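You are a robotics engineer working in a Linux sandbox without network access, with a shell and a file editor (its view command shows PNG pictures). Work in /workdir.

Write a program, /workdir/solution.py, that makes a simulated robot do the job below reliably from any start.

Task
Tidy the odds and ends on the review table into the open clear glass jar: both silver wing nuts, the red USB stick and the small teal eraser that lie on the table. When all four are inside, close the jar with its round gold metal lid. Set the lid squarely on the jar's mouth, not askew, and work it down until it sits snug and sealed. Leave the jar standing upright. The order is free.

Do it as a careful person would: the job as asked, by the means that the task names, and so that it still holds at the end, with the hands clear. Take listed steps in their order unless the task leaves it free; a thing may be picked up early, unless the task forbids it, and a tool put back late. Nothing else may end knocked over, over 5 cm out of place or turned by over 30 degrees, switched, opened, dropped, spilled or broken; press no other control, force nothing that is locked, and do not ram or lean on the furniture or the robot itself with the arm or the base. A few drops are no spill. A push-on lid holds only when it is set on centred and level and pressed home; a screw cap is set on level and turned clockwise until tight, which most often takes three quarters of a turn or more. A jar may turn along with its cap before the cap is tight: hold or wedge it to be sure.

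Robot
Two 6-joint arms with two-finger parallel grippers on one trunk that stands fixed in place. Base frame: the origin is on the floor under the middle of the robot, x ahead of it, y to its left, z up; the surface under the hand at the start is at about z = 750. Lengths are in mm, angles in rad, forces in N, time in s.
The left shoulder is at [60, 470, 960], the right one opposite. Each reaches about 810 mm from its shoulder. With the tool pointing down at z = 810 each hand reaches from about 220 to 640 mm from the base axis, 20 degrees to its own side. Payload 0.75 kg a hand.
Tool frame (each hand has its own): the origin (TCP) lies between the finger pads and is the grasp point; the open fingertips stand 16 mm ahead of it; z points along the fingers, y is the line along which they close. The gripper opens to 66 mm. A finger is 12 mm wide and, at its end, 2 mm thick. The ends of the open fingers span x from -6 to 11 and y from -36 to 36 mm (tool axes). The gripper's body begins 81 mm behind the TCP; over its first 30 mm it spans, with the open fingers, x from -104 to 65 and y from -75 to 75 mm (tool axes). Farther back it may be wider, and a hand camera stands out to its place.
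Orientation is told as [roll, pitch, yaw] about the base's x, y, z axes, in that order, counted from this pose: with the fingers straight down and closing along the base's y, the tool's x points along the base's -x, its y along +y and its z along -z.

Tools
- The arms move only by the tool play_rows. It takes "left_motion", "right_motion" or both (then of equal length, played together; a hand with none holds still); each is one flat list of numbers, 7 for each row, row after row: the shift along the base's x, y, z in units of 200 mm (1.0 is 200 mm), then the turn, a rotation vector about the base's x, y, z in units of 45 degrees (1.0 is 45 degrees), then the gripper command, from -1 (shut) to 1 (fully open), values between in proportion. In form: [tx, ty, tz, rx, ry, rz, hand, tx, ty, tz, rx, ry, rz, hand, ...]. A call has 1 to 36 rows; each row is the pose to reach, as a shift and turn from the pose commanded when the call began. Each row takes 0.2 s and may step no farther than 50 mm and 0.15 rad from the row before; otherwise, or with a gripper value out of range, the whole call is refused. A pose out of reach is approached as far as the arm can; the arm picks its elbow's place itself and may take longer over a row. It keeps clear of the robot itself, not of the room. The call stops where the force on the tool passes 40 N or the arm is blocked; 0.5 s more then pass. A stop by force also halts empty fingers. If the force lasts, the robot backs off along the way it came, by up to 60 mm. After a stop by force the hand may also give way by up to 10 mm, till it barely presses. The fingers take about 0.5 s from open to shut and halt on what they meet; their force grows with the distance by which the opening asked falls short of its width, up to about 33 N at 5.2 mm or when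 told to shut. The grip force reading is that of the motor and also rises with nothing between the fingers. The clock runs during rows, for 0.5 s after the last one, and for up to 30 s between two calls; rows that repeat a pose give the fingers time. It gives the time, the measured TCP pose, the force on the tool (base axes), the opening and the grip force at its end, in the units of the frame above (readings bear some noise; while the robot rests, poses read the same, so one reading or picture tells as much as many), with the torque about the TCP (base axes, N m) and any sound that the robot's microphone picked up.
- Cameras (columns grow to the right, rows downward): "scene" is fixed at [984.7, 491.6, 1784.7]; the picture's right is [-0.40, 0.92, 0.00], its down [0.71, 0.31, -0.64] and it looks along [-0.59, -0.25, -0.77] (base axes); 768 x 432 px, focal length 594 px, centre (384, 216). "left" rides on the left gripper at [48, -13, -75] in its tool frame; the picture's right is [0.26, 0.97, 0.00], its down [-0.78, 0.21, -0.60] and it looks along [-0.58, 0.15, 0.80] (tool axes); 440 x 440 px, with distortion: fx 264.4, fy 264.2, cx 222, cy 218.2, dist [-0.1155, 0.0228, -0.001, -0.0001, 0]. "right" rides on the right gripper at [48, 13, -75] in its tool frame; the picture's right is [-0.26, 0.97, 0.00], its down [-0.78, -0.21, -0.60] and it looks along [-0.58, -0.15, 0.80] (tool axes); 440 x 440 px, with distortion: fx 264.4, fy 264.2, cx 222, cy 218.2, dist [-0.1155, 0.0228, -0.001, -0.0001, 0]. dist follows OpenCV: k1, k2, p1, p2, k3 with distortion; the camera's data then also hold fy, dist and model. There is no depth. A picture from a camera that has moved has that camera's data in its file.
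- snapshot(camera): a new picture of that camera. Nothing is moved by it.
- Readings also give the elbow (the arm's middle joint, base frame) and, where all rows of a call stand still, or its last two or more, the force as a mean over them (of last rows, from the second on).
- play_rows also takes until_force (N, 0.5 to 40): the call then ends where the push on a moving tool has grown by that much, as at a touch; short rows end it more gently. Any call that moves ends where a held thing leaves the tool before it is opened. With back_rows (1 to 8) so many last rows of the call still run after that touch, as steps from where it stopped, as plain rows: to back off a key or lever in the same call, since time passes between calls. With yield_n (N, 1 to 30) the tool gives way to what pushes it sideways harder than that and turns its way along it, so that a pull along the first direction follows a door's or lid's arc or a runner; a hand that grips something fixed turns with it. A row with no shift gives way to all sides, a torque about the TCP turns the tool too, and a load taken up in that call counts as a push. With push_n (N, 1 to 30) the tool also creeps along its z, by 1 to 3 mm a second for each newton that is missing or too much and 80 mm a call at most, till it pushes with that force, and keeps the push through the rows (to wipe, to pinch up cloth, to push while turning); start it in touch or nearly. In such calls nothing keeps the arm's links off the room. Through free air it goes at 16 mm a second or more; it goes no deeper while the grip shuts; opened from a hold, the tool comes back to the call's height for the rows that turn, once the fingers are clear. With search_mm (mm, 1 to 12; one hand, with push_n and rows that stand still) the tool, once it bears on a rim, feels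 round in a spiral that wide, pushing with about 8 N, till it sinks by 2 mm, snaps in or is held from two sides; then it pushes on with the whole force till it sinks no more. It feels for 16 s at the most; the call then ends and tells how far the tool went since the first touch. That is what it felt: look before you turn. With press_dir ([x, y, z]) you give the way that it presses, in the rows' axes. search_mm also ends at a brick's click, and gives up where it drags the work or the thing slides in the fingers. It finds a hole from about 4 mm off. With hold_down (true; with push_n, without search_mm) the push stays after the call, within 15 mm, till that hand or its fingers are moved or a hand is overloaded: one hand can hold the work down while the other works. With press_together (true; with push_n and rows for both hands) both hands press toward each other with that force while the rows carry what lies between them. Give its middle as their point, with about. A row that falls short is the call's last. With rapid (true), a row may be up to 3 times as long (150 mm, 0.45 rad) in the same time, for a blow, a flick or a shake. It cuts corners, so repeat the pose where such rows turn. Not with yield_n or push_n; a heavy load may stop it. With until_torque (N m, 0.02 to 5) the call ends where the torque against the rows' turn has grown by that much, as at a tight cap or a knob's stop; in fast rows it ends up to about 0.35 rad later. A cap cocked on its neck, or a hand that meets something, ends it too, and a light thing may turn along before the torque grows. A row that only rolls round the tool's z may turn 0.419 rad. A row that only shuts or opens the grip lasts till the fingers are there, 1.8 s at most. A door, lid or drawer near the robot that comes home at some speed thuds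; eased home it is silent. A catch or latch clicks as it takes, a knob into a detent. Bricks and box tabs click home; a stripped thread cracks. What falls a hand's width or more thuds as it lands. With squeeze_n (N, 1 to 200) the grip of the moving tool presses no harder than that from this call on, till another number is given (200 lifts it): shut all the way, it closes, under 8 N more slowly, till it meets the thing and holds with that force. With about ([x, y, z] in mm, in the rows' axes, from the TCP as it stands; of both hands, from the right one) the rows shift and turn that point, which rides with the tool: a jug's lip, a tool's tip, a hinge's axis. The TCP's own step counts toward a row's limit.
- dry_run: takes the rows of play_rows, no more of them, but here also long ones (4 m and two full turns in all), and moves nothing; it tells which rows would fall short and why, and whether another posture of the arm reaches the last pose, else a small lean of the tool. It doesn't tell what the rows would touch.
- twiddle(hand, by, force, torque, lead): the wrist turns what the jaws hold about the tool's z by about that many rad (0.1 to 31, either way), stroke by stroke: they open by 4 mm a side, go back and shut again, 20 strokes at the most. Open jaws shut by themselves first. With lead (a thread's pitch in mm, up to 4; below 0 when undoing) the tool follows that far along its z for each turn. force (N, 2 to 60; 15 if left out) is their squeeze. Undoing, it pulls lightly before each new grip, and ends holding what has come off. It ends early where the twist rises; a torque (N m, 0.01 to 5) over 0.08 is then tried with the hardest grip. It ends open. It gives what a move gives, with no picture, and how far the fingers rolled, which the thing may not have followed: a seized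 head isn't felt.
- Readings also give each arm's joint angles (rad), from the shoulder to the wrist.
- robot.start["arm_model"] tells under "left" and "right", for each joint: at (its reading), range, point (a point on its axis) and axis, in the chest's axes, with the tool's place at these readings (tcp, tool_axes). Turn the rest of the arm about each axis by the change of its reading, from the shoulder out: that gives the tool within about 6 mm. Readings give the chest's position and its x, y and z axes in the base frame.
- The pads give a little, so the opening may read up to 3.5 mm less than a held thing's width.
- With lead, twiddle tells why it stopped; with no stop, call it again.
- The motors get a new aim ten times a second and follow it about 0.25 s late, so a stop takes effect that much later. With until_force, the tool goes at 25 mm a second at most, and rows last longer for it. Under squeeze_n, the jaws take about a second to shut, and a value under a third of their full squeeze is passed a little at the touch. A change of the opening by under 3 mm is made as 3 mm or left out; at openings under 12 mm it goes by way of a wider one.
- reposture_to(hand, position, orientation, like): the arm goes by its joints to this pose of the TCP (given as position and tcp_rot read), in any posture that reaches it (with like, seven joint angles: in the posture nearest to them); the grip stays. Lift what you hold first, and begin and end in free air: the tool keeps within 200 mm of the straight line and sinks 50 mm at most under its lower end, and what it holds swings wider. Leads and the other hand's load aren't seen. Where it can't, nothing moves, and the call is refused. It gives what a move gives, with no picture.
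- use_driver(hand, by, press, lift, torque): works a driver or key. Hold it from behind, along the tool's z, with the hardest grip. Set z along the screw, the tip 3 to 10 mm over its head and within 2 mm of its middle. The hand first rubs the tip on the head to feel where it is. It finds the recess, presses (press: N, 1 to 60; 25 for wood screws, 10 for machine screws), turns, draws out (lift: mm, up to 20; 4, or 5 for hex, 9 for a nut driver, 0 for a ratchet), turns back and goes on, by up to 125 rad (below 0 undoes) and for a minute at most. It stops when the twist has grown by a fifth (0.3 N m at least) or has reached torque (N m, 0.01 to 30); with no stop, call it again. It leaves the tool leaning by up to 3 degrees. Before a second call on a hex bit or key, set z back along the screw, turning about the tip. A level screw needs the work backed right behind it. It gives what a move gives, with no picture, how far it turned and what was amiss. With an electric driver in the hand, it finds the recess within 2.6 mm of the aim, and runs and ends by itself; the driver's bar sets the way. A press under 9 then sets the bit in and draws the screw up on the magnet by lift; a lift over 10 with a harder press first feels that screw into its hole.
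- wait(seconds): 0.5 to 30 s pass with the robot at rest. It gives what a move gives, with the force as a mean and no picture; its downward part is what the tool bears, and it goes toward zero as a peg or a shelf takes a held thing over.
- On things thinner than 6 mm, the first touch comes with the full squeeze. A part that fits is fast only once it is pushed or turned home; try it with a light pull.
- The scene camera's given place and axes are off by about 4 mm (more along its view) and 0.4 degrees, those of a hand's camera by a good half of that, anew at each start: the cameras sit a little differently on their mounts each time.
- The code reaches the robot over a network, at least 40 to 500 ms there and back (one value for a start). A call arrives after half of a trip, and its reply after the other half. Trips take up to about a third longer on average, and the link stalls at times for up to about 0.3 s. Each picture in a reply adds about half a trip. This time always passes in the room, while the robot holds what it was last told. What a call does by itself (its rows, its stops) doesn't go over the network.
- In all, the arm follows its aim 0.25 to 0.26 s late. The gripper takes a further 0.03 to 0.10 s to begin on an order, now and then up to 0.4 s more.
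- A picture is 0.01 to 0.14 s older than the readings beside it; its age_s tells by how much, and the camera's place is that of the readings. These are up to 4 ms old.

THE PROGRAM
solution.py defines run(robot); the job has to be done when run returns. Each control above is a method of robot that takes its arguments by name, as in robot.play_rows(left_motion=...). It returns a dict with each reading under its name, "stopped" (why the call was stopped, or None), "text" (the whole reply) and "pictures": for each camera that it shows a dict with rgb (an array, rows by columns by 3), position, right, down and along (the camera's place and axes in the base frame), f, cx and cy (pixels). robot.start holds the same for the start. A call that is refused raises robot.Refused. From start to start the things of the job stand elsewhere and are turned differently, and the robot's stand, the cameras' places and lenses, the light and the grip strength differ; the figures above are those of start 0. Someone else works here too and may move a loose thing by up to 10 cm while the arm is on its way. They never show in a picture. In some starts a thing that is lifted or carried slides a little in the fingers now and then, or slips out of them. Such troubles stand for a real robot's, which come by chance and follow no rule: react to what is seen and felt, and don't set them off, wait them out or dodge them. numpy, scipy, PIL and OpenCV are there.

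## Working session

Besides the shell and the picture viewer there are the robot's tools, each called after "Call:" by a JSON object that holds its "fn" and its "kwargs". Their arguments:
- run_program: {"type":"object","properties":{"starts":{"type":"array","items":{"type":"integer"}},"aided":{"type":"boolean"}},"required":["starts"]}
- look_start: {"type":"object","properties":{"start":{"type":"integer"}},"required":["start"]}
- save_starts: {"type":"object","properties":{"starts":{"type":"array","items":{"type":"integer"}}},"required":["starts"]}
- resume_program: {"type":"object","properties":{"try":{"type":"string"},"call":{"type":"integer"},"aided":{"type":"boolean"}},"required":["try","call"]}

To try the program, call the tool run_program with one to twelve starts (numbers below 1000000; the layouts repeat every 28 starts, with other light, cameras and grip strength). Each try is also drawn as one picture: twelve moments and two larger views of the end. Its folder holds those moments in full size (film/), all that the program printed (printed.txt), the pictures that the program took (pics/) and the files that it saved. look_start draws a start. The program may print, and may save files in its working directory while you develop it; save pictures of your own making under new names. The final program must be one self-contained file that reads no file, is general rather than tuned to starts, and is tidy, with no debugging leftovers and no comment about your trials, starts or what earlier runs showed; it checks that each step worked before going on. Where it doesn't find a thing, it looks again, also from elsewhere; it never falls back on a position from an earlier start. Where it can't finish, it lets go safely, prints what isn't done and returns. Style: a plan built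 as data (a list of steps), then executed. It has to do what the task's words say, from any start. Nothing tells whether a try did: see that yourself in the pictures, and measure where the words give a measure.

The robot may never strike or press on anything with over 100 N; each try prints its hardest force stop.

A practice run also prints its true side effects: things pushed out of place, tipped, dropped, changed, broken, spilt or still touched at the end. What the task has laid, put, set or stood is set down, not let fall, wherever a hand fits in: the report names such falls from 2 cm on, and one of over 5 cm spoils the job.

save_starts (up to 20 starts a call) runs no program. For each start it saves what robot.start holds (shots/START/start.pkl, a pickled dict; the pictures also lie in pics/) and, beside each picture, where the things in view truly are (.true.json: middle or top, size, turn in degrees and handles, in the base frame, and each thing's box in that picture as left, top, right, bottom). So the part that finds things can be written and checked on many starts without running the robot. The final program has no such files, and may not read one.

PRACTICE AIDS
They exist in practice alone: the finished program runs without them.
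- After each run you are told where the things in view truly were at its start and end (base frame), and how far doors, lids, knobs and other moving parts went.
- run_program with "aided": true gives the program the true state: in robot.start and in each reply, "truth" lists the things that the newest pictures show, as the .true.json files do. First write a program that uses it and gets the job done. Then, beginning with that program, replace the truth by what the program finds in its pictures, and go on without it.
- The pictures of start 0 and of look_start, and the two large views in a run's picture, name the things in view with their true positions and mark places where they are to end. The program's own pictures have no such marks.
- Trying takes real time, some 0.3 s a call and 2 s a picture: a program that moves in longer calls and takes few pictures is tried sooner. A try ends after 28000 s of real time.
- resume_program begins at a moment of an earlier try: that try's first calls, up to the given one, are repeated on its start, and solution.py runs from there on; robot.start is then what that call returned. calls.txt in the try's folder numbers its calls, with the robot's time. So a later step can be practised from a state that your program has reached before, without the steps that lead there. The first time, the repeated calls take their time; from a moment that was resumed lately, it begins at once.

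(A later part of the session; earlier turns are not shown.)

Call:
{"fn": "run_program", "kwargs": {"starts": [202,203,204,205,206,207,208,209,210,211,212,213]}}

```text
start 202: the program ran to its end; ended at 363 s after 122 calls; force stops 0; side effects: none; picture: runs/033_start202/film.png
truly, at the start (base frame, mm): wing nut middle [417.0, 169.0, 760.0], turned -4.0 degrees; glass storage jar middle [385.0, -29.0, 797.0], turned -156.0 degrees; wing nut middle [408.0, 288.0, 760.0], turned 34.0 degrees; usb stick middle [500.0, 171.0, 754.0], turned -1.0 degrees; eraser middle [504.0, -359.0, 756.0], turned 95.0 degrees; lid middle [470.0, -170.0, 825.0], turned -90.0 degrees; dial middle [470.0, -170.0, 798.0], turned to 0.0 degrees (shut 0.0, open 355.0); kitchen timer middle [470.0, -170.0, 767.0], turned -90.0 degrees; calliper slider middle [633.0, 106.0, 757.0], slid to 12.0 (shut 0.0, open 145.0); padlock middle [640.0, -150.0, 757.0], turned -70.0 degrees; digital calliper middle [624.0, 49.0, 754.0], turned -90.0 degrees; tare button middle [644.0, 204.0, 768.0], slid to -0.0 (shut 0.0, open 2.0); index card middle [625.0, -280.0, 751.0], turned -87.0 degrees; scale power button middle [644.0, 296.0, 768.0], slid to -0.0 (shut 0.0, open 2.0)
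truly, at the end (base frame, mm): wing nut middle [417.0, 169.0, 760.0], turned -4.0 degrees; glass storage jar middle [385.0, -29.0, 797.0], turned -156.0 degrees; wing nut middle [408.0, 288.0, 760.0], turned 34.0 degrees; usb stick middle [500.0, 171.0, 754.0], turned -1.0 degrees; eraser middle [504.0, -359.0, 756.0], turned 95.0 degrees; lid middle [470.0, -170.0, 825.0], turned -90.0 degrees; dial middle [470.0, -170.0, 798.0], turned to 0.0 degrees (shut 0.0, open 355.0); rubber stamp middle [630.0, -430.0, 785.0], turned -90.0 degrees; kitchen timer middle [470.0, -170.0, 767.0], turned -90.0 degrees
truly, parts that move: dial turns from 0 (shut) to 355 (open) degrees: 0 at the start, 0 to 0 on the way, 0 at the end; calliper slider slides from 0 (shut) to 145 (open) mm: 12 at the start, 12 to 12 on the way, 12 at the end; tare button slides from 0 (shut) to 2 (open) mm: -0 at the start, -0 to -0 on the way, -0 at the end; scale power button slides from 0 (shut) to 2 (open) mm: -0 at the start, -0 to -0 on the way, -0 at the end; ink pad lid turns from 0 (shut) to 150 (open) degrees: -0 at the start, -0 to -0 on the way, -0 at the end; torch button slides from 0 (shut) to 2 (open) mm: -0 at the start, -0 to -0 on the way, -0 at the end
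Trying to find the jar and the lid, and calibrate on them: the pictures of the jar and the lid don't agree.
Trying to find the jar and the lid, and calibrate on them: the pictures of the jar and the lid don't agree.
Trying to find the jar and the lid, and calibrate on them: the pictures of the jar and the lid don't agree.
Trying to find the jar and the lid, and calibrate on them: the pictures of the jar and the lid don't agree.
Not done: find the jar and the lid, and calibrate on them; put the eraser into the jar; put the USB stick into the jar; put one wing nut into the jar; put the other wing nut into the jar; make sure that nothing has missed the jar; set the lid on the jar; square the lid in the jar's mouth; press the lid home.

start 203: the program ran to its end; ended at 373 s after 181 calls; force stops 0; side effects: none; picture: runs/033_start203/film.png
truly, at the start (base frame, mm): wing nut middle [373.0, 207.0, 760.0], turned -8.0 degrees; glass storage jar middle [398.0, 7.0, 797.0], turned -93.0 degrees; wing nut middle [500.0, 187.0, 760.0], turned -80.0 degrees; usb stick middle [310.0, 327.0, 754.0], turned 138.0 degrees; eraser middle [483.0, -377.0, 756.0], turned -83.0 degrees; lid middle [470.0, -170.0, 825.0], turned -90.0 degrees; dial middle [470.0, -170.0, 798.0], turned to 0.0 degrees (shut 0.0, open 355.0); kitchen timer middle [470.0, -170.0, 767.0], turned -90.0 degrees; calliper slider middle [633.0, 106.0, 757.0], slid to 12.0 (shut 0.0, open 145.0); tare button middle [644.0, 204.0, 768.0], slid to -0.0 (shut 0.0, open 2.0); digital calliper middle [624.0, 49.0, 754.0], turned -90.0 degrees; scale power button middle [644.0, 296.0, 768.0], slid to -0.0 (shut 0.0, open 2.0)
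truly, at the end (base frame, mm): wing nut middle [417.0, -2.0, 778.0], turned -149.0 degrees; glass storage jar middle [398.0, 7.0, 797.0], turned -93.0 degrees; usb stick middle [395.0, 1.0, 773.0], turned 143.0 degrees; eraser middle [394.0, 14.0, 761.0], turned -130.0 degrees; dial middle [470.0, -170.0, 798.0], turned to 0.0 degrees (shut 0.0, open 355.0); rubber stamp middle [630.0, -430.0, 785.0], turned -90.0 degrees; kitchen timer middle [470.0, -170.0, 767.0], turned -90.0 degrees
truly, parts that move: dial turns from 0 (shut) to 355 (open) degrees: 0 at the start, 0 to 0 on the way, 0 at the end; calliper slider slides from 0 (shut) to 145 (open) mm: 12 at the start, 12 to 12 on the way, 12 at the end; tare button slides from 0 (shut) to 2 (open) mm: -0 at the start, -0 to -0 on the way, -0 at the end; scale power button slides from 0 (shut) to 2 (open) mm: -0 at the start, -0 to -0 on the way, -0 at the end; ink pad lid turns from 0 (shut) to 150 (open) degrees: -0 at the start, -0 to -0 on the way, -0 at the end; torch button slides from 0 (shut) to 2 (open) mm: -0 at the start, -0 to -0 on the way, -0 at the end; small carton lid turns from 0 (shut) to 150 (open) degrees: -0 at the start, -0 to -0 on the way, -0 at the end
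The jar is filled and sealed.

start 204: the program ran to its end; ended at 361 s after 175 calls; force stops 0; side effects: none; picture: runs/033_start204/film.png
truly, at the start (base frame, mm): wing nut middle [440.0, 194.0, 760.0], turned 167.0 degrees; glass storage jar middle [385.0, 58.0, 797.0], turned -106.0 degrees; wing nut middle [360.0, 237.0, 760.0], turned 95.0 degrees; usb stick middle [521.0, 335.0, 754.0], turned -105.0 degrees; eraser middle [538.0, -255.0, 756.0], turned -56.0 degrees; lid middle [470.0, -170.0, 825.0], turned -90.0 degrees; dial middle [470.0, -170.0, 798.0], turned to 0.0 degrees (shut 0.0, open 355.0); kitchen timer middle [470.0, -170.0, 767.0], turned -90.0 degrees; padlock middle [640.0, -150.0, 757.0], turned -70.0 degrees; index card middle [625.0, -280.0, 751.0], turned -87.0 degrees; digital calliper middle [624.0, 49.0, 754.0], turned -90.0 degrees
truly, at the end (base frame, mm): wing nut middle [367.0, 53.0, 764.0], turned -161.0 degrees; glass storage jar middle [385.0, 58.0, 797.0], turned -106.0 degrees; wing nut middle [392.0, 67.0, 774.0], turned 152.0 degrees; usb stick middle [379.0, 76.0, 765.0], turned -169.0 degrees; eraser middle [391.0, 52.0, 761.0], turned -139.0 degrees; dial middle [470.0, -170.0, 798.0], turned to 0.0 degrees (shut 0.0, open 355.0); rubber stamp middle [630.0, -430.0, 785.0], turned -90.0 degrees; kitchen timer middle [470.0, -170.0, 767.0], turned -90.0 degrees
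truly, parts that move: dial turns from 0 (shut) to 355 (open) degrees: 0 at the start, 0 to 0 on the way, 0 at the end; calliper slider slides from 0 (shut) to 145 (open) mm: 12 at the start, 12 to 12 on the way, 12 at the end; torch button slides from 0 (shut) to 2 (open) mm: -0 at the start, -0 to -0 on the way, -0 at the end; tare button slides from 0 (shut) to 2 (open) mm: -0 at the start, -0 to -0 on the way, -0 at the end; ink pad lid turns from 0 (shut) to 150 (open) degrees: -0 at the start, -0 to -0 on the way, -0 at the end; scale power button slides from 0 (shut) to 2 (open) mm: -0 at the start, -0 to -0 on the way, -0 at the end; small carton lid turns from 0 (shut) to 150 (open) degrees: -0 at the start, -0 to -0 on the way, -0 at the end
Trying to put the USB stick into the jar: the fingers have missed the USB stick.
The jar is filled and sealed.

start 205: the program ran to its end; ended at 402 s after 192 calls; force stops 0; side effects: none; picture: runs/033_start205/film.png
truly, at the start (base frame, mm): wing nut middle [420.0, 132.0, 760.0], turned -43.0 degrees; glass storage jar middle [389.0, -5.0, 797.0], turned 122.0 degrees; wing nut middle [493.0, 101.0, 760.0], turned 146.0 degrees; usb stick middle [519.0, 322.0, 754.0], turned -80.0 degrees; eraser middle [542.0, -250.0, 756.0], turned -147.0 degrees; lid middle [520.0, -170.0, 825.0], turned -90.0 degrees; dial middle [520.0, -170.0, 798.0], turned to 0.0 degrees (shut 0.0, open 355.0); kitchen timer middle [520.0, -170.0, 767.0], turned -90.0 degrees
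truly, at the end (base frame, mm): wing nut middle [396.0, 23.0, 765.0], turned -2.0 degrees; glass storage jar middle [389.0, -5.0, 797.0], turned 122.0 degrees; wing nut middle [402.0, 12.0, 771.0], turned 179.0 degrees; usb stick middle [401.0, -23.0, 772.0], turned -144.0 degrees; eraser middle [388.0, -7.0, 761.0], turned -122.0 degrees; dial middle [520.0, -170.0, 798.0], turned to 0.0 degrees (shut 0.0, open 355.0)
truly, parts that move: dial turns from 0 (shut) to 355 (open) degrees: 0 at the start, 0 to 0 on the way, 0 at the end; calliper slider slides from 0 (shut) to 145 (open) mm: 12 at the start, 12 to 12 on the way, 12 at the end; ink pad lid turns from 0 (shut) to 150 (open) degrees: -0 at the start, -0 to -0 on the way, -0 at the end; torch button slides from 0 (shut) to 2 (open) mm: -0 at the start, -0 to -0 on the way, -0 at the end; tare button slides from 0 (shut) to 2 (open) mm: -0 at the start, -0 to -0 on the way, -0 at the end; scale power button slides from 0 (shut) to 2 (open) mm: -0 at the start, -0 to -0 on the way, -0 at the end; small carton lid turns from 0 (shut) to 150 (open) degrees: -0 at the start, -0 to -0 on the way, -0 at the end
Trying to put the USB stick into the jar: the fingers have missed the USB stick.
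The jar is filled and sealed.

start 206: the program ran to its end; ended at 334 s after 169 calls; force stops 1, the hardest at 42 N; side effects: none; picture: runs/033_start206/film.png
truly, at the start (base frame, mm): wing nut middle [505.0, 121.0, 760.0], turned -176.0 degrees; glass storage jar middle [376.0, -42.0, 797.0], turned 86.0 degrees; wing nut middle [377.0, 203.0, 760.0], turned -145.0 degrees; usb stick middle [510.0, 341.0, 754.0], turned 86.0 degrees; eraser middle [471.0, -299.0, 756.0], turned -84.0 degrees; lid middle [520.0, -170.0, 825.0], turned -90.0 degrees; dial middle [520.0, -170.0, 798.0], turned to 0.0 degrees (shut 0.0, open 355.0); kitchen timer middle [520.0, -170.0, 767.0], turned -90.0 degrees; padlock middle [690.0, -150.0, 757.0], turned -70.0 degrees
truly, at the end (base frame, mm): wing nut middle [351.0, -42.0, 761.0], turned 65.0 degrees; glass storage jar middle [376.0, -42.0, 797.0], turned 86.0 degrees; wing nut middle [393.0, -32.0, 773.0], turned 167.0 degrees; usb stick middle [384.0, -59.0, 769.0], turned -151.0 degrees; eraser middle [373.0, -44.0, 761.0], turned -115.0 degrees; dial middle [520.0, -170.0, 798.0], turned to 0.0 degrees (shut 0.0, open 355.0); kitchen timer middle [520.0, -170.0, 767.0], turned -90.0 degrees
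truly, parts that move: dial turns from 0 (shut) to 355 (open) degrees: 0 at the start, 0 to 0 on the way, 0 at the end; torch button slides from 0 (shut) to 2 (open) mm: -0 at the start, -0 to -0 on the way, -0 at the end; calliper slider slides from 0 (shut) to 145 (open) mm: 12 at the start, 12 to 12 on the way, 12 at the end; tare button slides from 0 (shut) to 2 (open) mm: -0 at the start, -0 to -0 on the way, -0 at the end; ink pad lid turns from 0 (shut) to 150 (open) degrees: -0 at the start, -0 to -0 on the way, -0 at the end; scale power button slides from 0 (shut) to 2 (open) mm: -0 at the start, -0 to -0 on the way, -0 at the end; small carton lid turns from 0 (shut) to 150 (open) degrees: -0 at the start, -0 to -0 on the way, -0 at the end
The jar is filled and sealed.

start 207: the program ran to its end; ended at 545 s after 274 calls; force stops 0; side effects: none; picture: runs/033_start207/film.png
truly, at the start (base frame, mm): wing nut middle [277.0, 185.0, 760.0], turned -130.0 degrees; glass storage jar middle [293.0, -24.0, 797.0], turned -157.0 degrees; wing nut middle [383.0, 133.0, 760.0], turned -169.0 degrees; usb stick middle [443.0, 304.0, 754.0], turned 120.0 degrees; eraser middle [297.0, -268.0, 756.0], turned -7.0 degrees; lid middle [420.0, -170.0, 825.0], turned -90.0 degrees; dial middle [420.0, -170.0, 798.0], turned to 0.0 degrees (shut 0.0, open 355.0); kitchen timer middle [420.0, -170.0, 767.0], turned -90.0 degrees; tare button middle [594.0, 204.0, 768.0], slid to -0.0 (shut 0.0, open 2.0); scale power button middle [594.0, 296.0, 768.0], slid to -0.0 (shut 0.0, open 2.0); padlock middle [590.0, -150.0, 757.0], turned -70.0 degrees; calliper slider middle [583.0, 106.0, 757.0], slid to 12.0 (shut 0.0, open 145.0);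 digital calliper middle [574.0, 49.0, 754.0], turned -90.0 degrees; digital scale middle [650.0, 250.0, 760.0], turned -90.0 degrees; index card middle [575.0, -280.0, 751.0], turned -87.0 degrees
truly, at the end (base frame, mm): wing nut middle [282.0, -105.0, 764.0], turned -111.0 degrees; glass storage jar middle [302.0, -107.0, 797.0], turned -156.0 degrees; wing nut middle [304.0, -116.0, 785.0], turned 112.0 degrees; usb stick middle [306.0, -111.0, 771.0], turned 116.0 degrees; eraser middle [306.0, -110.0, 761.0], turned 32.0 degrees; rubber stamp middle [580.0, -430.0, 785.0], turned -90.0 degrees; dial middle [420.0, -170.0, 798.0], turned to 0.0 degrees (shut 0.0, open 355.0); lid middle [302.0, -107.0, 847.0], turned -95.0 degrees; kitchen timer middle [420.0, -170.0, 767.0], turned -90.0 degrees; index card middle [575.0, -280.0, 751.0], turned -87.0 degrees
truly, parts that move: dial turns from 0 (shut) to 355 (open) degrees: 0 at the start, 0 to 0 on the way, 0 at the end; tare button slides from 0 (shut) to 2 (open) mm: -0 at the start, -0 to -0 on the way, -0 at the end; scale power button slides from 0 (shut) to 2 (open) mm: -0 at the start, -0 to -0 on the way, -0 at the end; calliper slider slides from 0 (shut) to 145 (open) mm: 12 at the start, 12 to 12 on the way, 12 at the end; small carton lid turns from 0 (shut) to 150 (open) degrees: -0 at the start, -0 to -0 on the way, -0 at the end; ink pad lid turns from 0 (shut) to 150 (open) degrees: -0 at the start, -0 to -0 on the way, -0 at the end; torch button slides from 0 (shut) to 2 (open) mm: -0 at the start, -0 to -0 on the way, -0 at the end
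Trying to find the jar and the lid, and calibrate on them: the pictures of the jar and the lid don't agree.
Trying to set the lid on the jar: the right hand doesn't get to [ 262. -151.  881.].
Trying to set the lid on the jar: the right hand doesn't get to [ 263. -151.  881.].
Trying to set the lid on the jar: the right hand doesn't get to [ 262. -150.  881.].
Trying to set the lid on the jar: the right hand doesn't get to [ 263. -150.  881.].
The jar is filled and sealed.

start 208: the program ran to its end; ended at 466 s after 189 calls; force stops 0; side effects: none; picture: runs/033_start208/film.png
truly, at the start (base frame, mm): wing nut middle [441.0, 101.0, 760.0], turned 100.0 degrees; glass storage jar middle [411.0, 6.0, 797.0], turned -62.0 degrees; wing nut middle [470.0, 198.0, 760.0], turned 57.0 degrees; usb stick middle [367.0, 366.0, 754.0], turned 11.0 degrees; eraser middle [448.0, -337.0, 756.0], turned 14.0 degrees; lid middle [470.0, -170.0, 825.0], turned -90.0 degrees; dial middle [470.0, -170.0, 798.0], turned to 0.0 degrees (shut 0.0, open 355.0); kitchen timer middle [470.0, -170.0, 767.0], turned -90.0 degrees; tare button middle [644.0, 204.0, 768.0], slid to -0.0 (shut 0.0, open 2.0); scale power button middle [644.0, 296.0, 768.0], slid to -0.0 (shut 0.0, open 2.0); calliper slider middle [633.0, 106.0, 757.0], slid to 12.0 (shut 0.0, open 145.0); padlock middle [640.0, -150.0, 757.0], turned -70.0 degrees; digital calliper middle [624.0, 49.0, 754.0], turned -90.0 degrees; index card middle [625.0, -280.0, 751.0], turned -87.0 degrees; digital scale middle [700.0, 250.0, 760.0], turned -90.0 degrees
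truly, at the end (base frame, mm): wing nut middle [439.0, -63.0, 765.0], turned -82.0 degrees; glass storage jar middle [431.0, -55.0, 797.0], turned -62.0 degrees; wing nut middle [445.0, -61.0, 772.0], turned 112.0 degrees; usb stick middle [452.0, -50.0, 769.0], turned -75.0 degrees; eraser middle [422.0, -51.0, 761.0], turned 74.0 degrees; dial middle [470.0, -170.0, 798.0], turned to 0.0 degrees (shut 0.0, open 355.0); rubber stamp middle [630.0, -430.0, 785.0], turned -90.0 degrees; kitchen timer middle [470.0, -170.0, 767.0], turned -90.0 degrees
truly, parts that move: dial turns from 0 (shut) to 355 (open) degrees: 0 at the start, 0 to 0 on the way, 0 at the end; tare button slides from 0 (shut) to 2 (open) mm: -0 at the start, -0 to -0 on the way, -0 at the end; scale power button slides from 0 (shut) to 2 (open) mm: -0 at the start, -0 to -0 on the way, -0 at the end; calliper slider slides from 0 (shut) to 145 (open) mm: 12 at the start, 12 to 12 on the way, 12 at the end; ink pad lid turns from 0 (shut) to 150 (open) degrees: -0 at the start, -0 to -0 on the way, -0 at the end; torch button slides from 0 (shut) to 2 (open) mm: -0 at the start, -0 to -0 on the way, -0 at the end; small carton lid turns from 0 (shut) to 150 (open) degrees: -0 at the start, -0 to -0 on the way, -0 at the end
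Trying to find the jar and the lid, and calibrate on them: the pictures of the jar and the lid don't agree.
The jar is filled and sealed.

start 209: the program ran to its end; ended at 388 s after 202 calls; force stops 0; side effects: none; picture: runs/033_start209/film.png
truly, at the start (base frame, mm): wing nut middle [510.0, 272.0, 760.0], turned -27.0 degrees; glass storage jar middle [487.0, 30.0, 797.0], turned 114.0 degrees; wing nut middle [410.0, 130.0, 760.0], turned 174.0 degrees; usb stick middle [344.0, 385.0, 754.0], turned 168.0 degrees; eraser middle [400.0, -297.0, 756.0], turned 166.0 degrees; lid middle [470.0, -120.0, 825.0], turned -90.0 degrees; dial middle [470.0, -120.0, 798.0], turned to 0.0 degrees (shut 0.0, open 355.0); kitchen timer middle [470.0, -120.0, 767.0], turned -90.0 degrees; calliper slider middle [633.0, 156.0, 757.0], slid to 12.0 (shut 0.0, open 145.0); digital calliper middle [624.0, 99.0, 754.0], turned -90.0 degrees; tare button middle [644.0, 254.0, 768.0], slid to -0.0 (shut 0.0, open 2.0)
truly, at the end (base frame, mm): wing nut middle [506.0, 25.0, 764.0], turned -19.0 degrees; glass storage jar middle [487.0, 30.0, 797.0], turned 114.0 degrees; wing nut middle [511.0, 42.0, 770.0], turned 137.0 degrees; usb stick middle [482.0, 18.0, 772.0], turned 140.0 degrees; eraser middle [484.0, 31.0, 761.0], turned -146.0 degrees; rubber stamp middle [630.0, -380.0, 785.0], turned -90.0 degrees
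truly, parts that move: dial turns from 0 (shut) to 355 (open) degrees: 0 at the start, 0 to 0 on the way, 0 at the end; calliper slider slides from 0 (shut) to 145 (open) mm: 12 at the start, 12 to 12 on the way, 12 at the end; tare button slides from 0 (shut) to 2 (open) mm: -0 at the start, -0 to -0 on the way, -0 at the end; torch button slides from 0 (shut) to 2 (open) mm: -0 at the start, -0 to -0 on the way, -0 at the end; ink pad lid turns from 0 (shut) to 150 (open) degrees: -0 at the start, -0 to -0 on the way, -0 at the end; scale power button slides from 0 (shut) to 2 (open) mm: -0 at the start, -0 to -0 on the way, -0 at the end; small carton lid turns from 0 (shut) to 150 (open) degrees: -0 at the start, -0 to -0 on the way, -0 at the end; turntable button slides from 0 (shut) to 2 (open) mm: -0 at the start, -0 to -0 on the way, -0 at the end
Trying to put the USB stick into the jar: the USB stick has slipped out of the fingers.
The jar is filled and sealed.

start 210: the program ran to its end; ended at 344 s after 180 calls; force stops 0; side effects: none; picture: runs/033_start210/film.png
truly, at the start (base frame, mm): wing nut middle [573.0, 45.0, 760.0], turned -120.0 degrees; glass storage jar middle [388.0, -30.0, 797.0], turned 108.0 degrees; wing nut middle [476.0, 164.0, 760.0], turned 65.0 degrees; usb stick middle [372.0, 306.0, 754.0], turned -75.0 degrees; eraser middle [457.0, -253.0, 756.0], turned 53.0 degrees; lid middle [520.0, -170.0, 825.0], turned -90.0 degrees; dial middle [520.0, -170.0, 798.0], turned to 0.0 degrees (shut 0.0, open 355.0); kitchen timer middle [520.0, -170.0, 767.0], turned -90.0 degrees
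truly, at the end (base frame, mm): wing nut middle [411.0, -46.0, 771.0], turned -131.0 degrees; glass storage jar middle [388.0, -30.0, 797.0], turned 108.0 degrees; wing nut middle [365.0, -24.0, 765.0], turned 50.0 degrees; usb stick middle [392.0, -50.0, 770.0], turned 9.0 degrees; eraser middle [387.0, -34.0, 761.0], turned 50.0 degrees; dial middle [520.0, -170.0, 798.0], turned to 0.0 degrees (shut 0.0, open 355.0)
truly, parts that move: dial turns from 0 (shut) to 355 (open) degrees: 0 at the start, 0 to 0 on the way, 0 at the end; calliper slider slides from 0 (shut) to 145 (open) mm: 12 at the start, 12 to 12 on the way, 12 at the end; ink pad lid turns from 0 (shut) to 150 (open) degrees: -0 at the start, -0 to -0 on the way, -0 at the end; tare button slides from 0 (shut) to 2 (open) mm: -0 at the start, -0 to -0 on the way, -0 at the end; scale power button slides from 0 (shut) to 2 (open) mm: -0 at the start, -0 to -0 on the way, -0 at the end; torch button slides from 0 (shut) to 2 (open) mm: -0 at the start, -0 to -0 on the way, -0 at the end
Trying to put the other wing nut into the jar: the fingers have missed the wing nut.
The jar is filled and sealed.

start 211: the program ran to its end; ended at 327 s after 171 calls; force stops 0; side effects: none; picture: runs/033_start211/film.png
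truly, at the start (base frame, mm): wing nut middle [516.0, 94.0, 760.0], turned 47.0 degrees; glass storage jar middle [417.0, -48.0, 797.0], turned -41.0 degrees; wing nut middle [366.0, 149.0, 760.0], turned 140.0 degrees; usb stick middle [328.0, 275.0, 754.0], turned -71.0 degrees; eraser middle [337.0, -341.0, 756.0], turned -55.0 degrees; lid middle [470.0, -220.0, 825.0], turned -90.0 degrees; dial middle [470.0, -220.0, 798.0], turned to 0.0 degrees (shut 0.0, open 355.0); kitchen timer middle [470.0, -220.0, 767.0], turned -90.0 degrees; padlock middle [640.0, -200.0, 757.0], turned -70.0 degrees; index card middle [625.0, -330.0, 751.0], turned -87.0 degrees; tare button middle [644.0, 154.0, 768.0], slid to -0.0 (shut 0.0, open 2.0); calliper slider middle [633.0, 56.0, 757.0], slid to 12.0 (shut 0.0, open 145.0); digital calliper middle [624.0, -1.0, 754.0], turned -90.0 degrees; scale power button middle [644.0, 246.0, 768.0], slid to -0.0 (shut 0.0, open 2.0)
truly, at the end (base frame, mm): wing nut middle [434.0, -39.0, 769.0], turned 155.0 degrees; glass storage jar middle [417.0, -48.0, 797.0], turned -41.0 degrees; wing nut middle [438.0, -26.0, 765.0], turned 140.0 degrees; usb stick middle [414.0, -64.0, 771.0], turned -16.0 degrees; eraser middle [412.0, -51.0, 761.0], turned 52.0 degrees; dial middle [470.0, -220.0, 798.0], turned to 0.0 degrees (shut 0.0, open 355.0); kitchen timer middle [470.0, -220.0, 767.0], turned -90.0 degrees; rubber stamp middle [630.0, -480.0, 785.0], turned -90.0 degrees; index card middle [625.0, -330.0, 751.0], turned -87.0 degrees
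truly, parts that move: dial turns from 0 (shut) to 355 (open) degrees: 0 at the start, 0 to 0 on the way, 0 at the end; tare button slides from 0 (shut) to 2 (open) mm: -0 at the start, -0 to -0 on the way, -0 at the end; calliper slider slides from 0 (shut) to 145 (open) mm: 12 at the start, 12 to 12 on the way, 12 at the end; scale power button slides from 0 (shut) to 2 (open) mm: -0 at the start, -0 to -0 on the way, -0 at the end; torch button slides from 0 (shut) to 2 (open) mm: -0 at the start, -0 to -0 on the way, -0 at the end; ink pad lid turns from 0 (shut) to 150 (open) degrees: -0 at the start, -0 to -0 on the way, -0 at the end
The jar is filled and sealed.

start 212: the program ran to its end; ended at 380 s after 186 calls; force stops 0; side effects: none; picture: runs/033_start212/film.png
truly, at the start (base frame, mm): wing nut middle [378.0, 105.0, 760.0], turned -179.0 degrees; glass storage jar middle [351.0, 26.0, 797.0], turned 53.0 degrees; wing nut middle [457.0, 89.0, 760.0], turned 175.0 degrees; usb stick middle [516.0, 267.0, 754.0], turned -177.0 degrees; eraser middle [399.0, -130.0, 756.0], turned 89.0 degrees; lid middle [470.0, -120.0, 825.0], turned -90.0 degrees; dial middle [470.0, -120.0, 798.0], turned to 0.0 degrees (shut 0.0, open 355.0); kitchen timer middle [470.0, -120.0, 767.0], turned -90.0 degrees; padlock middle [640.0, -100.0, 757.0], turned -70.0 degrees; index card middle [625.0, -230.0, 751.0], turned -87.0 degrees; calliper slider middle [633.0, 156.0, 757.0], slid to 12.0 (shut 0.0, open 145.0); digital calliper middle [624.0, 99.0, 754.0], turned -90.0 degrees
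truly, at the end (base frame, mm): wing nut middle [324.0, 37.0, 776.0], turned -114.0 degrees; glass storage jar middle [351.0, 26.0, 797.0], turned 53.0 degrees; wing nut middle [374.0, 37.0, 769.0], turned 102.0 degrees; usb stick middle [344.0, 31.0, 773.0], turned 119.0 degrees; eraser middle [352.0, 27.0, 761.0], turned 60.0 degrees; rubber stamp middle [630.0, -380.0, 785.0], turned -90.0 degrees; dial middle [470.0, -120.0, 798.0], turned to 0.0 degrees (shut 0.0, open 355.0)
truly, parts that move: dial turns from 0 (shut) to 355 (open) degrees: 0 at the start, 0 to 0 on the way, 0 at the end; calliper slider slides from 0 (shut) to 145 (open) mm: 12 at the start, 12 to 12 on the way, 12 at the end; ink pad lid turns from 0 (shut) to 150 (open) degrees: -0 at the start, -0 to -0 on the way, -0 at the end; torch button slides from 0 (shut) to 2 (open) mm: -0 at the start, -0 to -0 on the way, -0 at the end; tare button slides from 0 (shut) to 2 (open) mm: -0 at the start, -0 to -0 on the way, -0 at the end; scale power button slides from 0 (shut) to 2 (open) mm: -0 at the start, -0 to -0 on the way, -0 at the end; small carton lid turns from 0 (shut) to 150 (open) degrees: -0 at the start, -0 to -0 on the way, -0 at the end
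Trying to put the eraser into the jar: the eraser has slipped out of the fingers.
The jar is filled and sealed.

start 213: the program ran to its end; ended at 366 s after 168 calls; force stops 0; side effects: none; picture: runs/033_start213/film.png
truly, at the start (base frame, mm): wing nut middle [470.0, 80.0, 760.0], turned -52.0 degrees; glass storage jar middle [353.0, 83.0, 797.0], turned 68.0 degrees; wing nut middle [440.0, 323.0, 760.0], turned -160.0 degrees; usb stick middle [357.0, 393.0, 754.0], turned 25.0 degrees; eraser middle [543.0, -336.0, 756.0], turned 121.0 degrees; lid middle [470.0, -120.0, 825.0], turned -90.0 degrees; dial middle [470.0, -120.0, 798.0], turned to 0.0 degrees (shut 0.0, open 355.0); kitchen timer middle [470.0, -120.0, 767.0], turned -90.0 degrees; padlock middle [640.0, -100.0, 757.0], turned -70.0 degrees; tare button middle [644.0, 254.0, 768.0], slid to -0.0 (shut 0.0, open 2.0); scale power button middle [644.0, 346.0, 768.0], slid to -0.0 (shut 0.0, open 2.0); calliper slider middle [633.0, 156.0, 757.0], slid to 12.0 (shut 0.0, open 145.0); index card middle [625.0, -230.0, 751.0], turned -87.0 degrees; digital calliper middle [624.0, 99.0, 754.0], turned -90.0 degrees; digital scale middle [700.0, 300.0, 760.0], turned -90.0 degrees
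truly, at the end (base frame, mm): wing nut middle [379.0, 81.0, 760.0], turned -115.0 degrees; glass storage jar middle [353.0, 83.0, 797.0], turned 68.0 degrees; wing nut middle [346.0, 58.0, 771.0], turned 161.0 degrees; usb stick middle [345.0, 87.0, 771.0], turned -44.0 degrees; eraser middle [356.0, 80.0, 761.0], turned -111.0 degrees; lid middle [353.0, 83.0, 847.0], turned -67.0 degrees; rubber stamp middle [630.0, -380.0, 785.0], turned -90.0 degrees
truly, parts that move: dial turns from 0 (shut) to 355 (open) degrees: 0 at the start, 0 to 0 on the way, 0 at the end; tare button slides from 0 (shut) to 2 (open) mm: -0 at the start, -0 to -0 on the way, -0 at the end; scale power button slides from 0 (shut) to 2 (open) mm: -0 at the start, -0 to -0 on the way, -0 at the end; calliper slider slides from 0 (shut) to 145 (open) mm: 12 at the start, 12 to 12 on the way, 12 at the end; ink pad lid turns from 0 (shut) to 150 (open) degrees: -0 at the start, -0 to -0 on the way, -0 at the end; torch button slides from 0 (shut) to 2 (open) mm: -0 at the start, -0 to -0 on the way, -0 at the end; small carton lid turns from 0 (shut) to 150 (open) degrees: -0 at the start, -0 to -0 on the way, -0 at the end
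The jar is filled and sealed.
```

```bash
cd /workdir; ls runs | tail -15; wc -l src/*.py solution.py; cat runs/033_start202/printed.txt; cat runs/033_start207/printed.txt; ls runs/033_start202 runs/033_start202/pics | head -80
```

```text
032_start115
032_start116
032_start117
033_start202
033_start203
033_start204
033_start205
033_start206
033_start207
033_start208
033_start209
033_start210
033_start211
033_start212
033_start213
   178 src/10_geometry.py
   256 src/20_pictures.py
   202 src/25_things.py
   106 src/30_calibration.py
   201 src/40_arm.py
   131 src/50_planning.py
   545 src/70_job.py
    52 src/80_plan.py
  1648 solution.py
  3319 total
Trying to find the jar and the lid, and calibrate on them: the pictures of the jar and the lid don't agree.
Trying to find the jar and the lid, and calibrate on them: the pictures of the jar and the lid don't agree.
Trying to find the jar and the lid, and calibrate on them: the pictures of the jar and the lid don't agree.
Trying to find the jar and the lid, and calibrate on them: the pictures of the jar and the lid don't agree.
Not done: find the jar and the lid, and calibrate on them; put the eraser into the jar; put the USB stick into the jar; put one wing nut into the jar; put the other wing nut into the jar; make sure that nothing has missed the jar; set the lid on the jar; square the lid in the jar's mouth; press the lid home.
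Trying to find the jar and the lid, and calibrate on them: the pictures of the jar and the lid don't agree.
Trying to set the lid on the jar: the right hand doesn't get to [ 262. -151.  881.].
Trying to set the lid on the jar: the right hand doesn't get to [ 263. -151.  881.].
Trying to set the lid on the jar: the right hand doesn't get to [ 262. -150.  881.].
Trying to set the lid on the jar: the right hand doesn't get to [ 263. -150.  881.].
The jar is filled and sealed.
runs/033_start202:
calls.txt
film
film.png
pics
printed.txt
solution.py

runs/033_start202/pics:
000_left.json
000_left.png
000_right.json
000_right.png
000_scene.json
000_scene.png
004_scene.json
004_scene.png
005_scene.json
005_scene.png
009_right.json
009_right.png
012_right.json
012_right.png
014_right.json
014_right.png
017_right.json
017_right.png
019_right.json
019_right.png
022_right.json
022_right.png
027_left.json
027_left.png
030_left.json
030_left.png
033_left.json
033_left.png
035_left.json
035_left.png
038_left.json
038_left.png
040_left.json
040_left.png
044_scene.json
044_scene.png
045_scene.json
045_scene.png
046_scene.json
046_scene.png
050_right.json
050_right.png
053_right.json
053_right.png
055_right.json
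055_right.png
058_right.json
058_right.png
061_right.json
061_right.png
063_right.json
063_right.png
067_left.json
067_left.png
070_left.json
070_left.png
072_left.json
072_left.png
075_left.json
075_left.png
077_left.json
077_left.png
079_left.json
079_left.png
082_scene.json
082_scene.png
083_scene.json
083_scene.png
084_scene.json
084_scene.png
088_right.json
```

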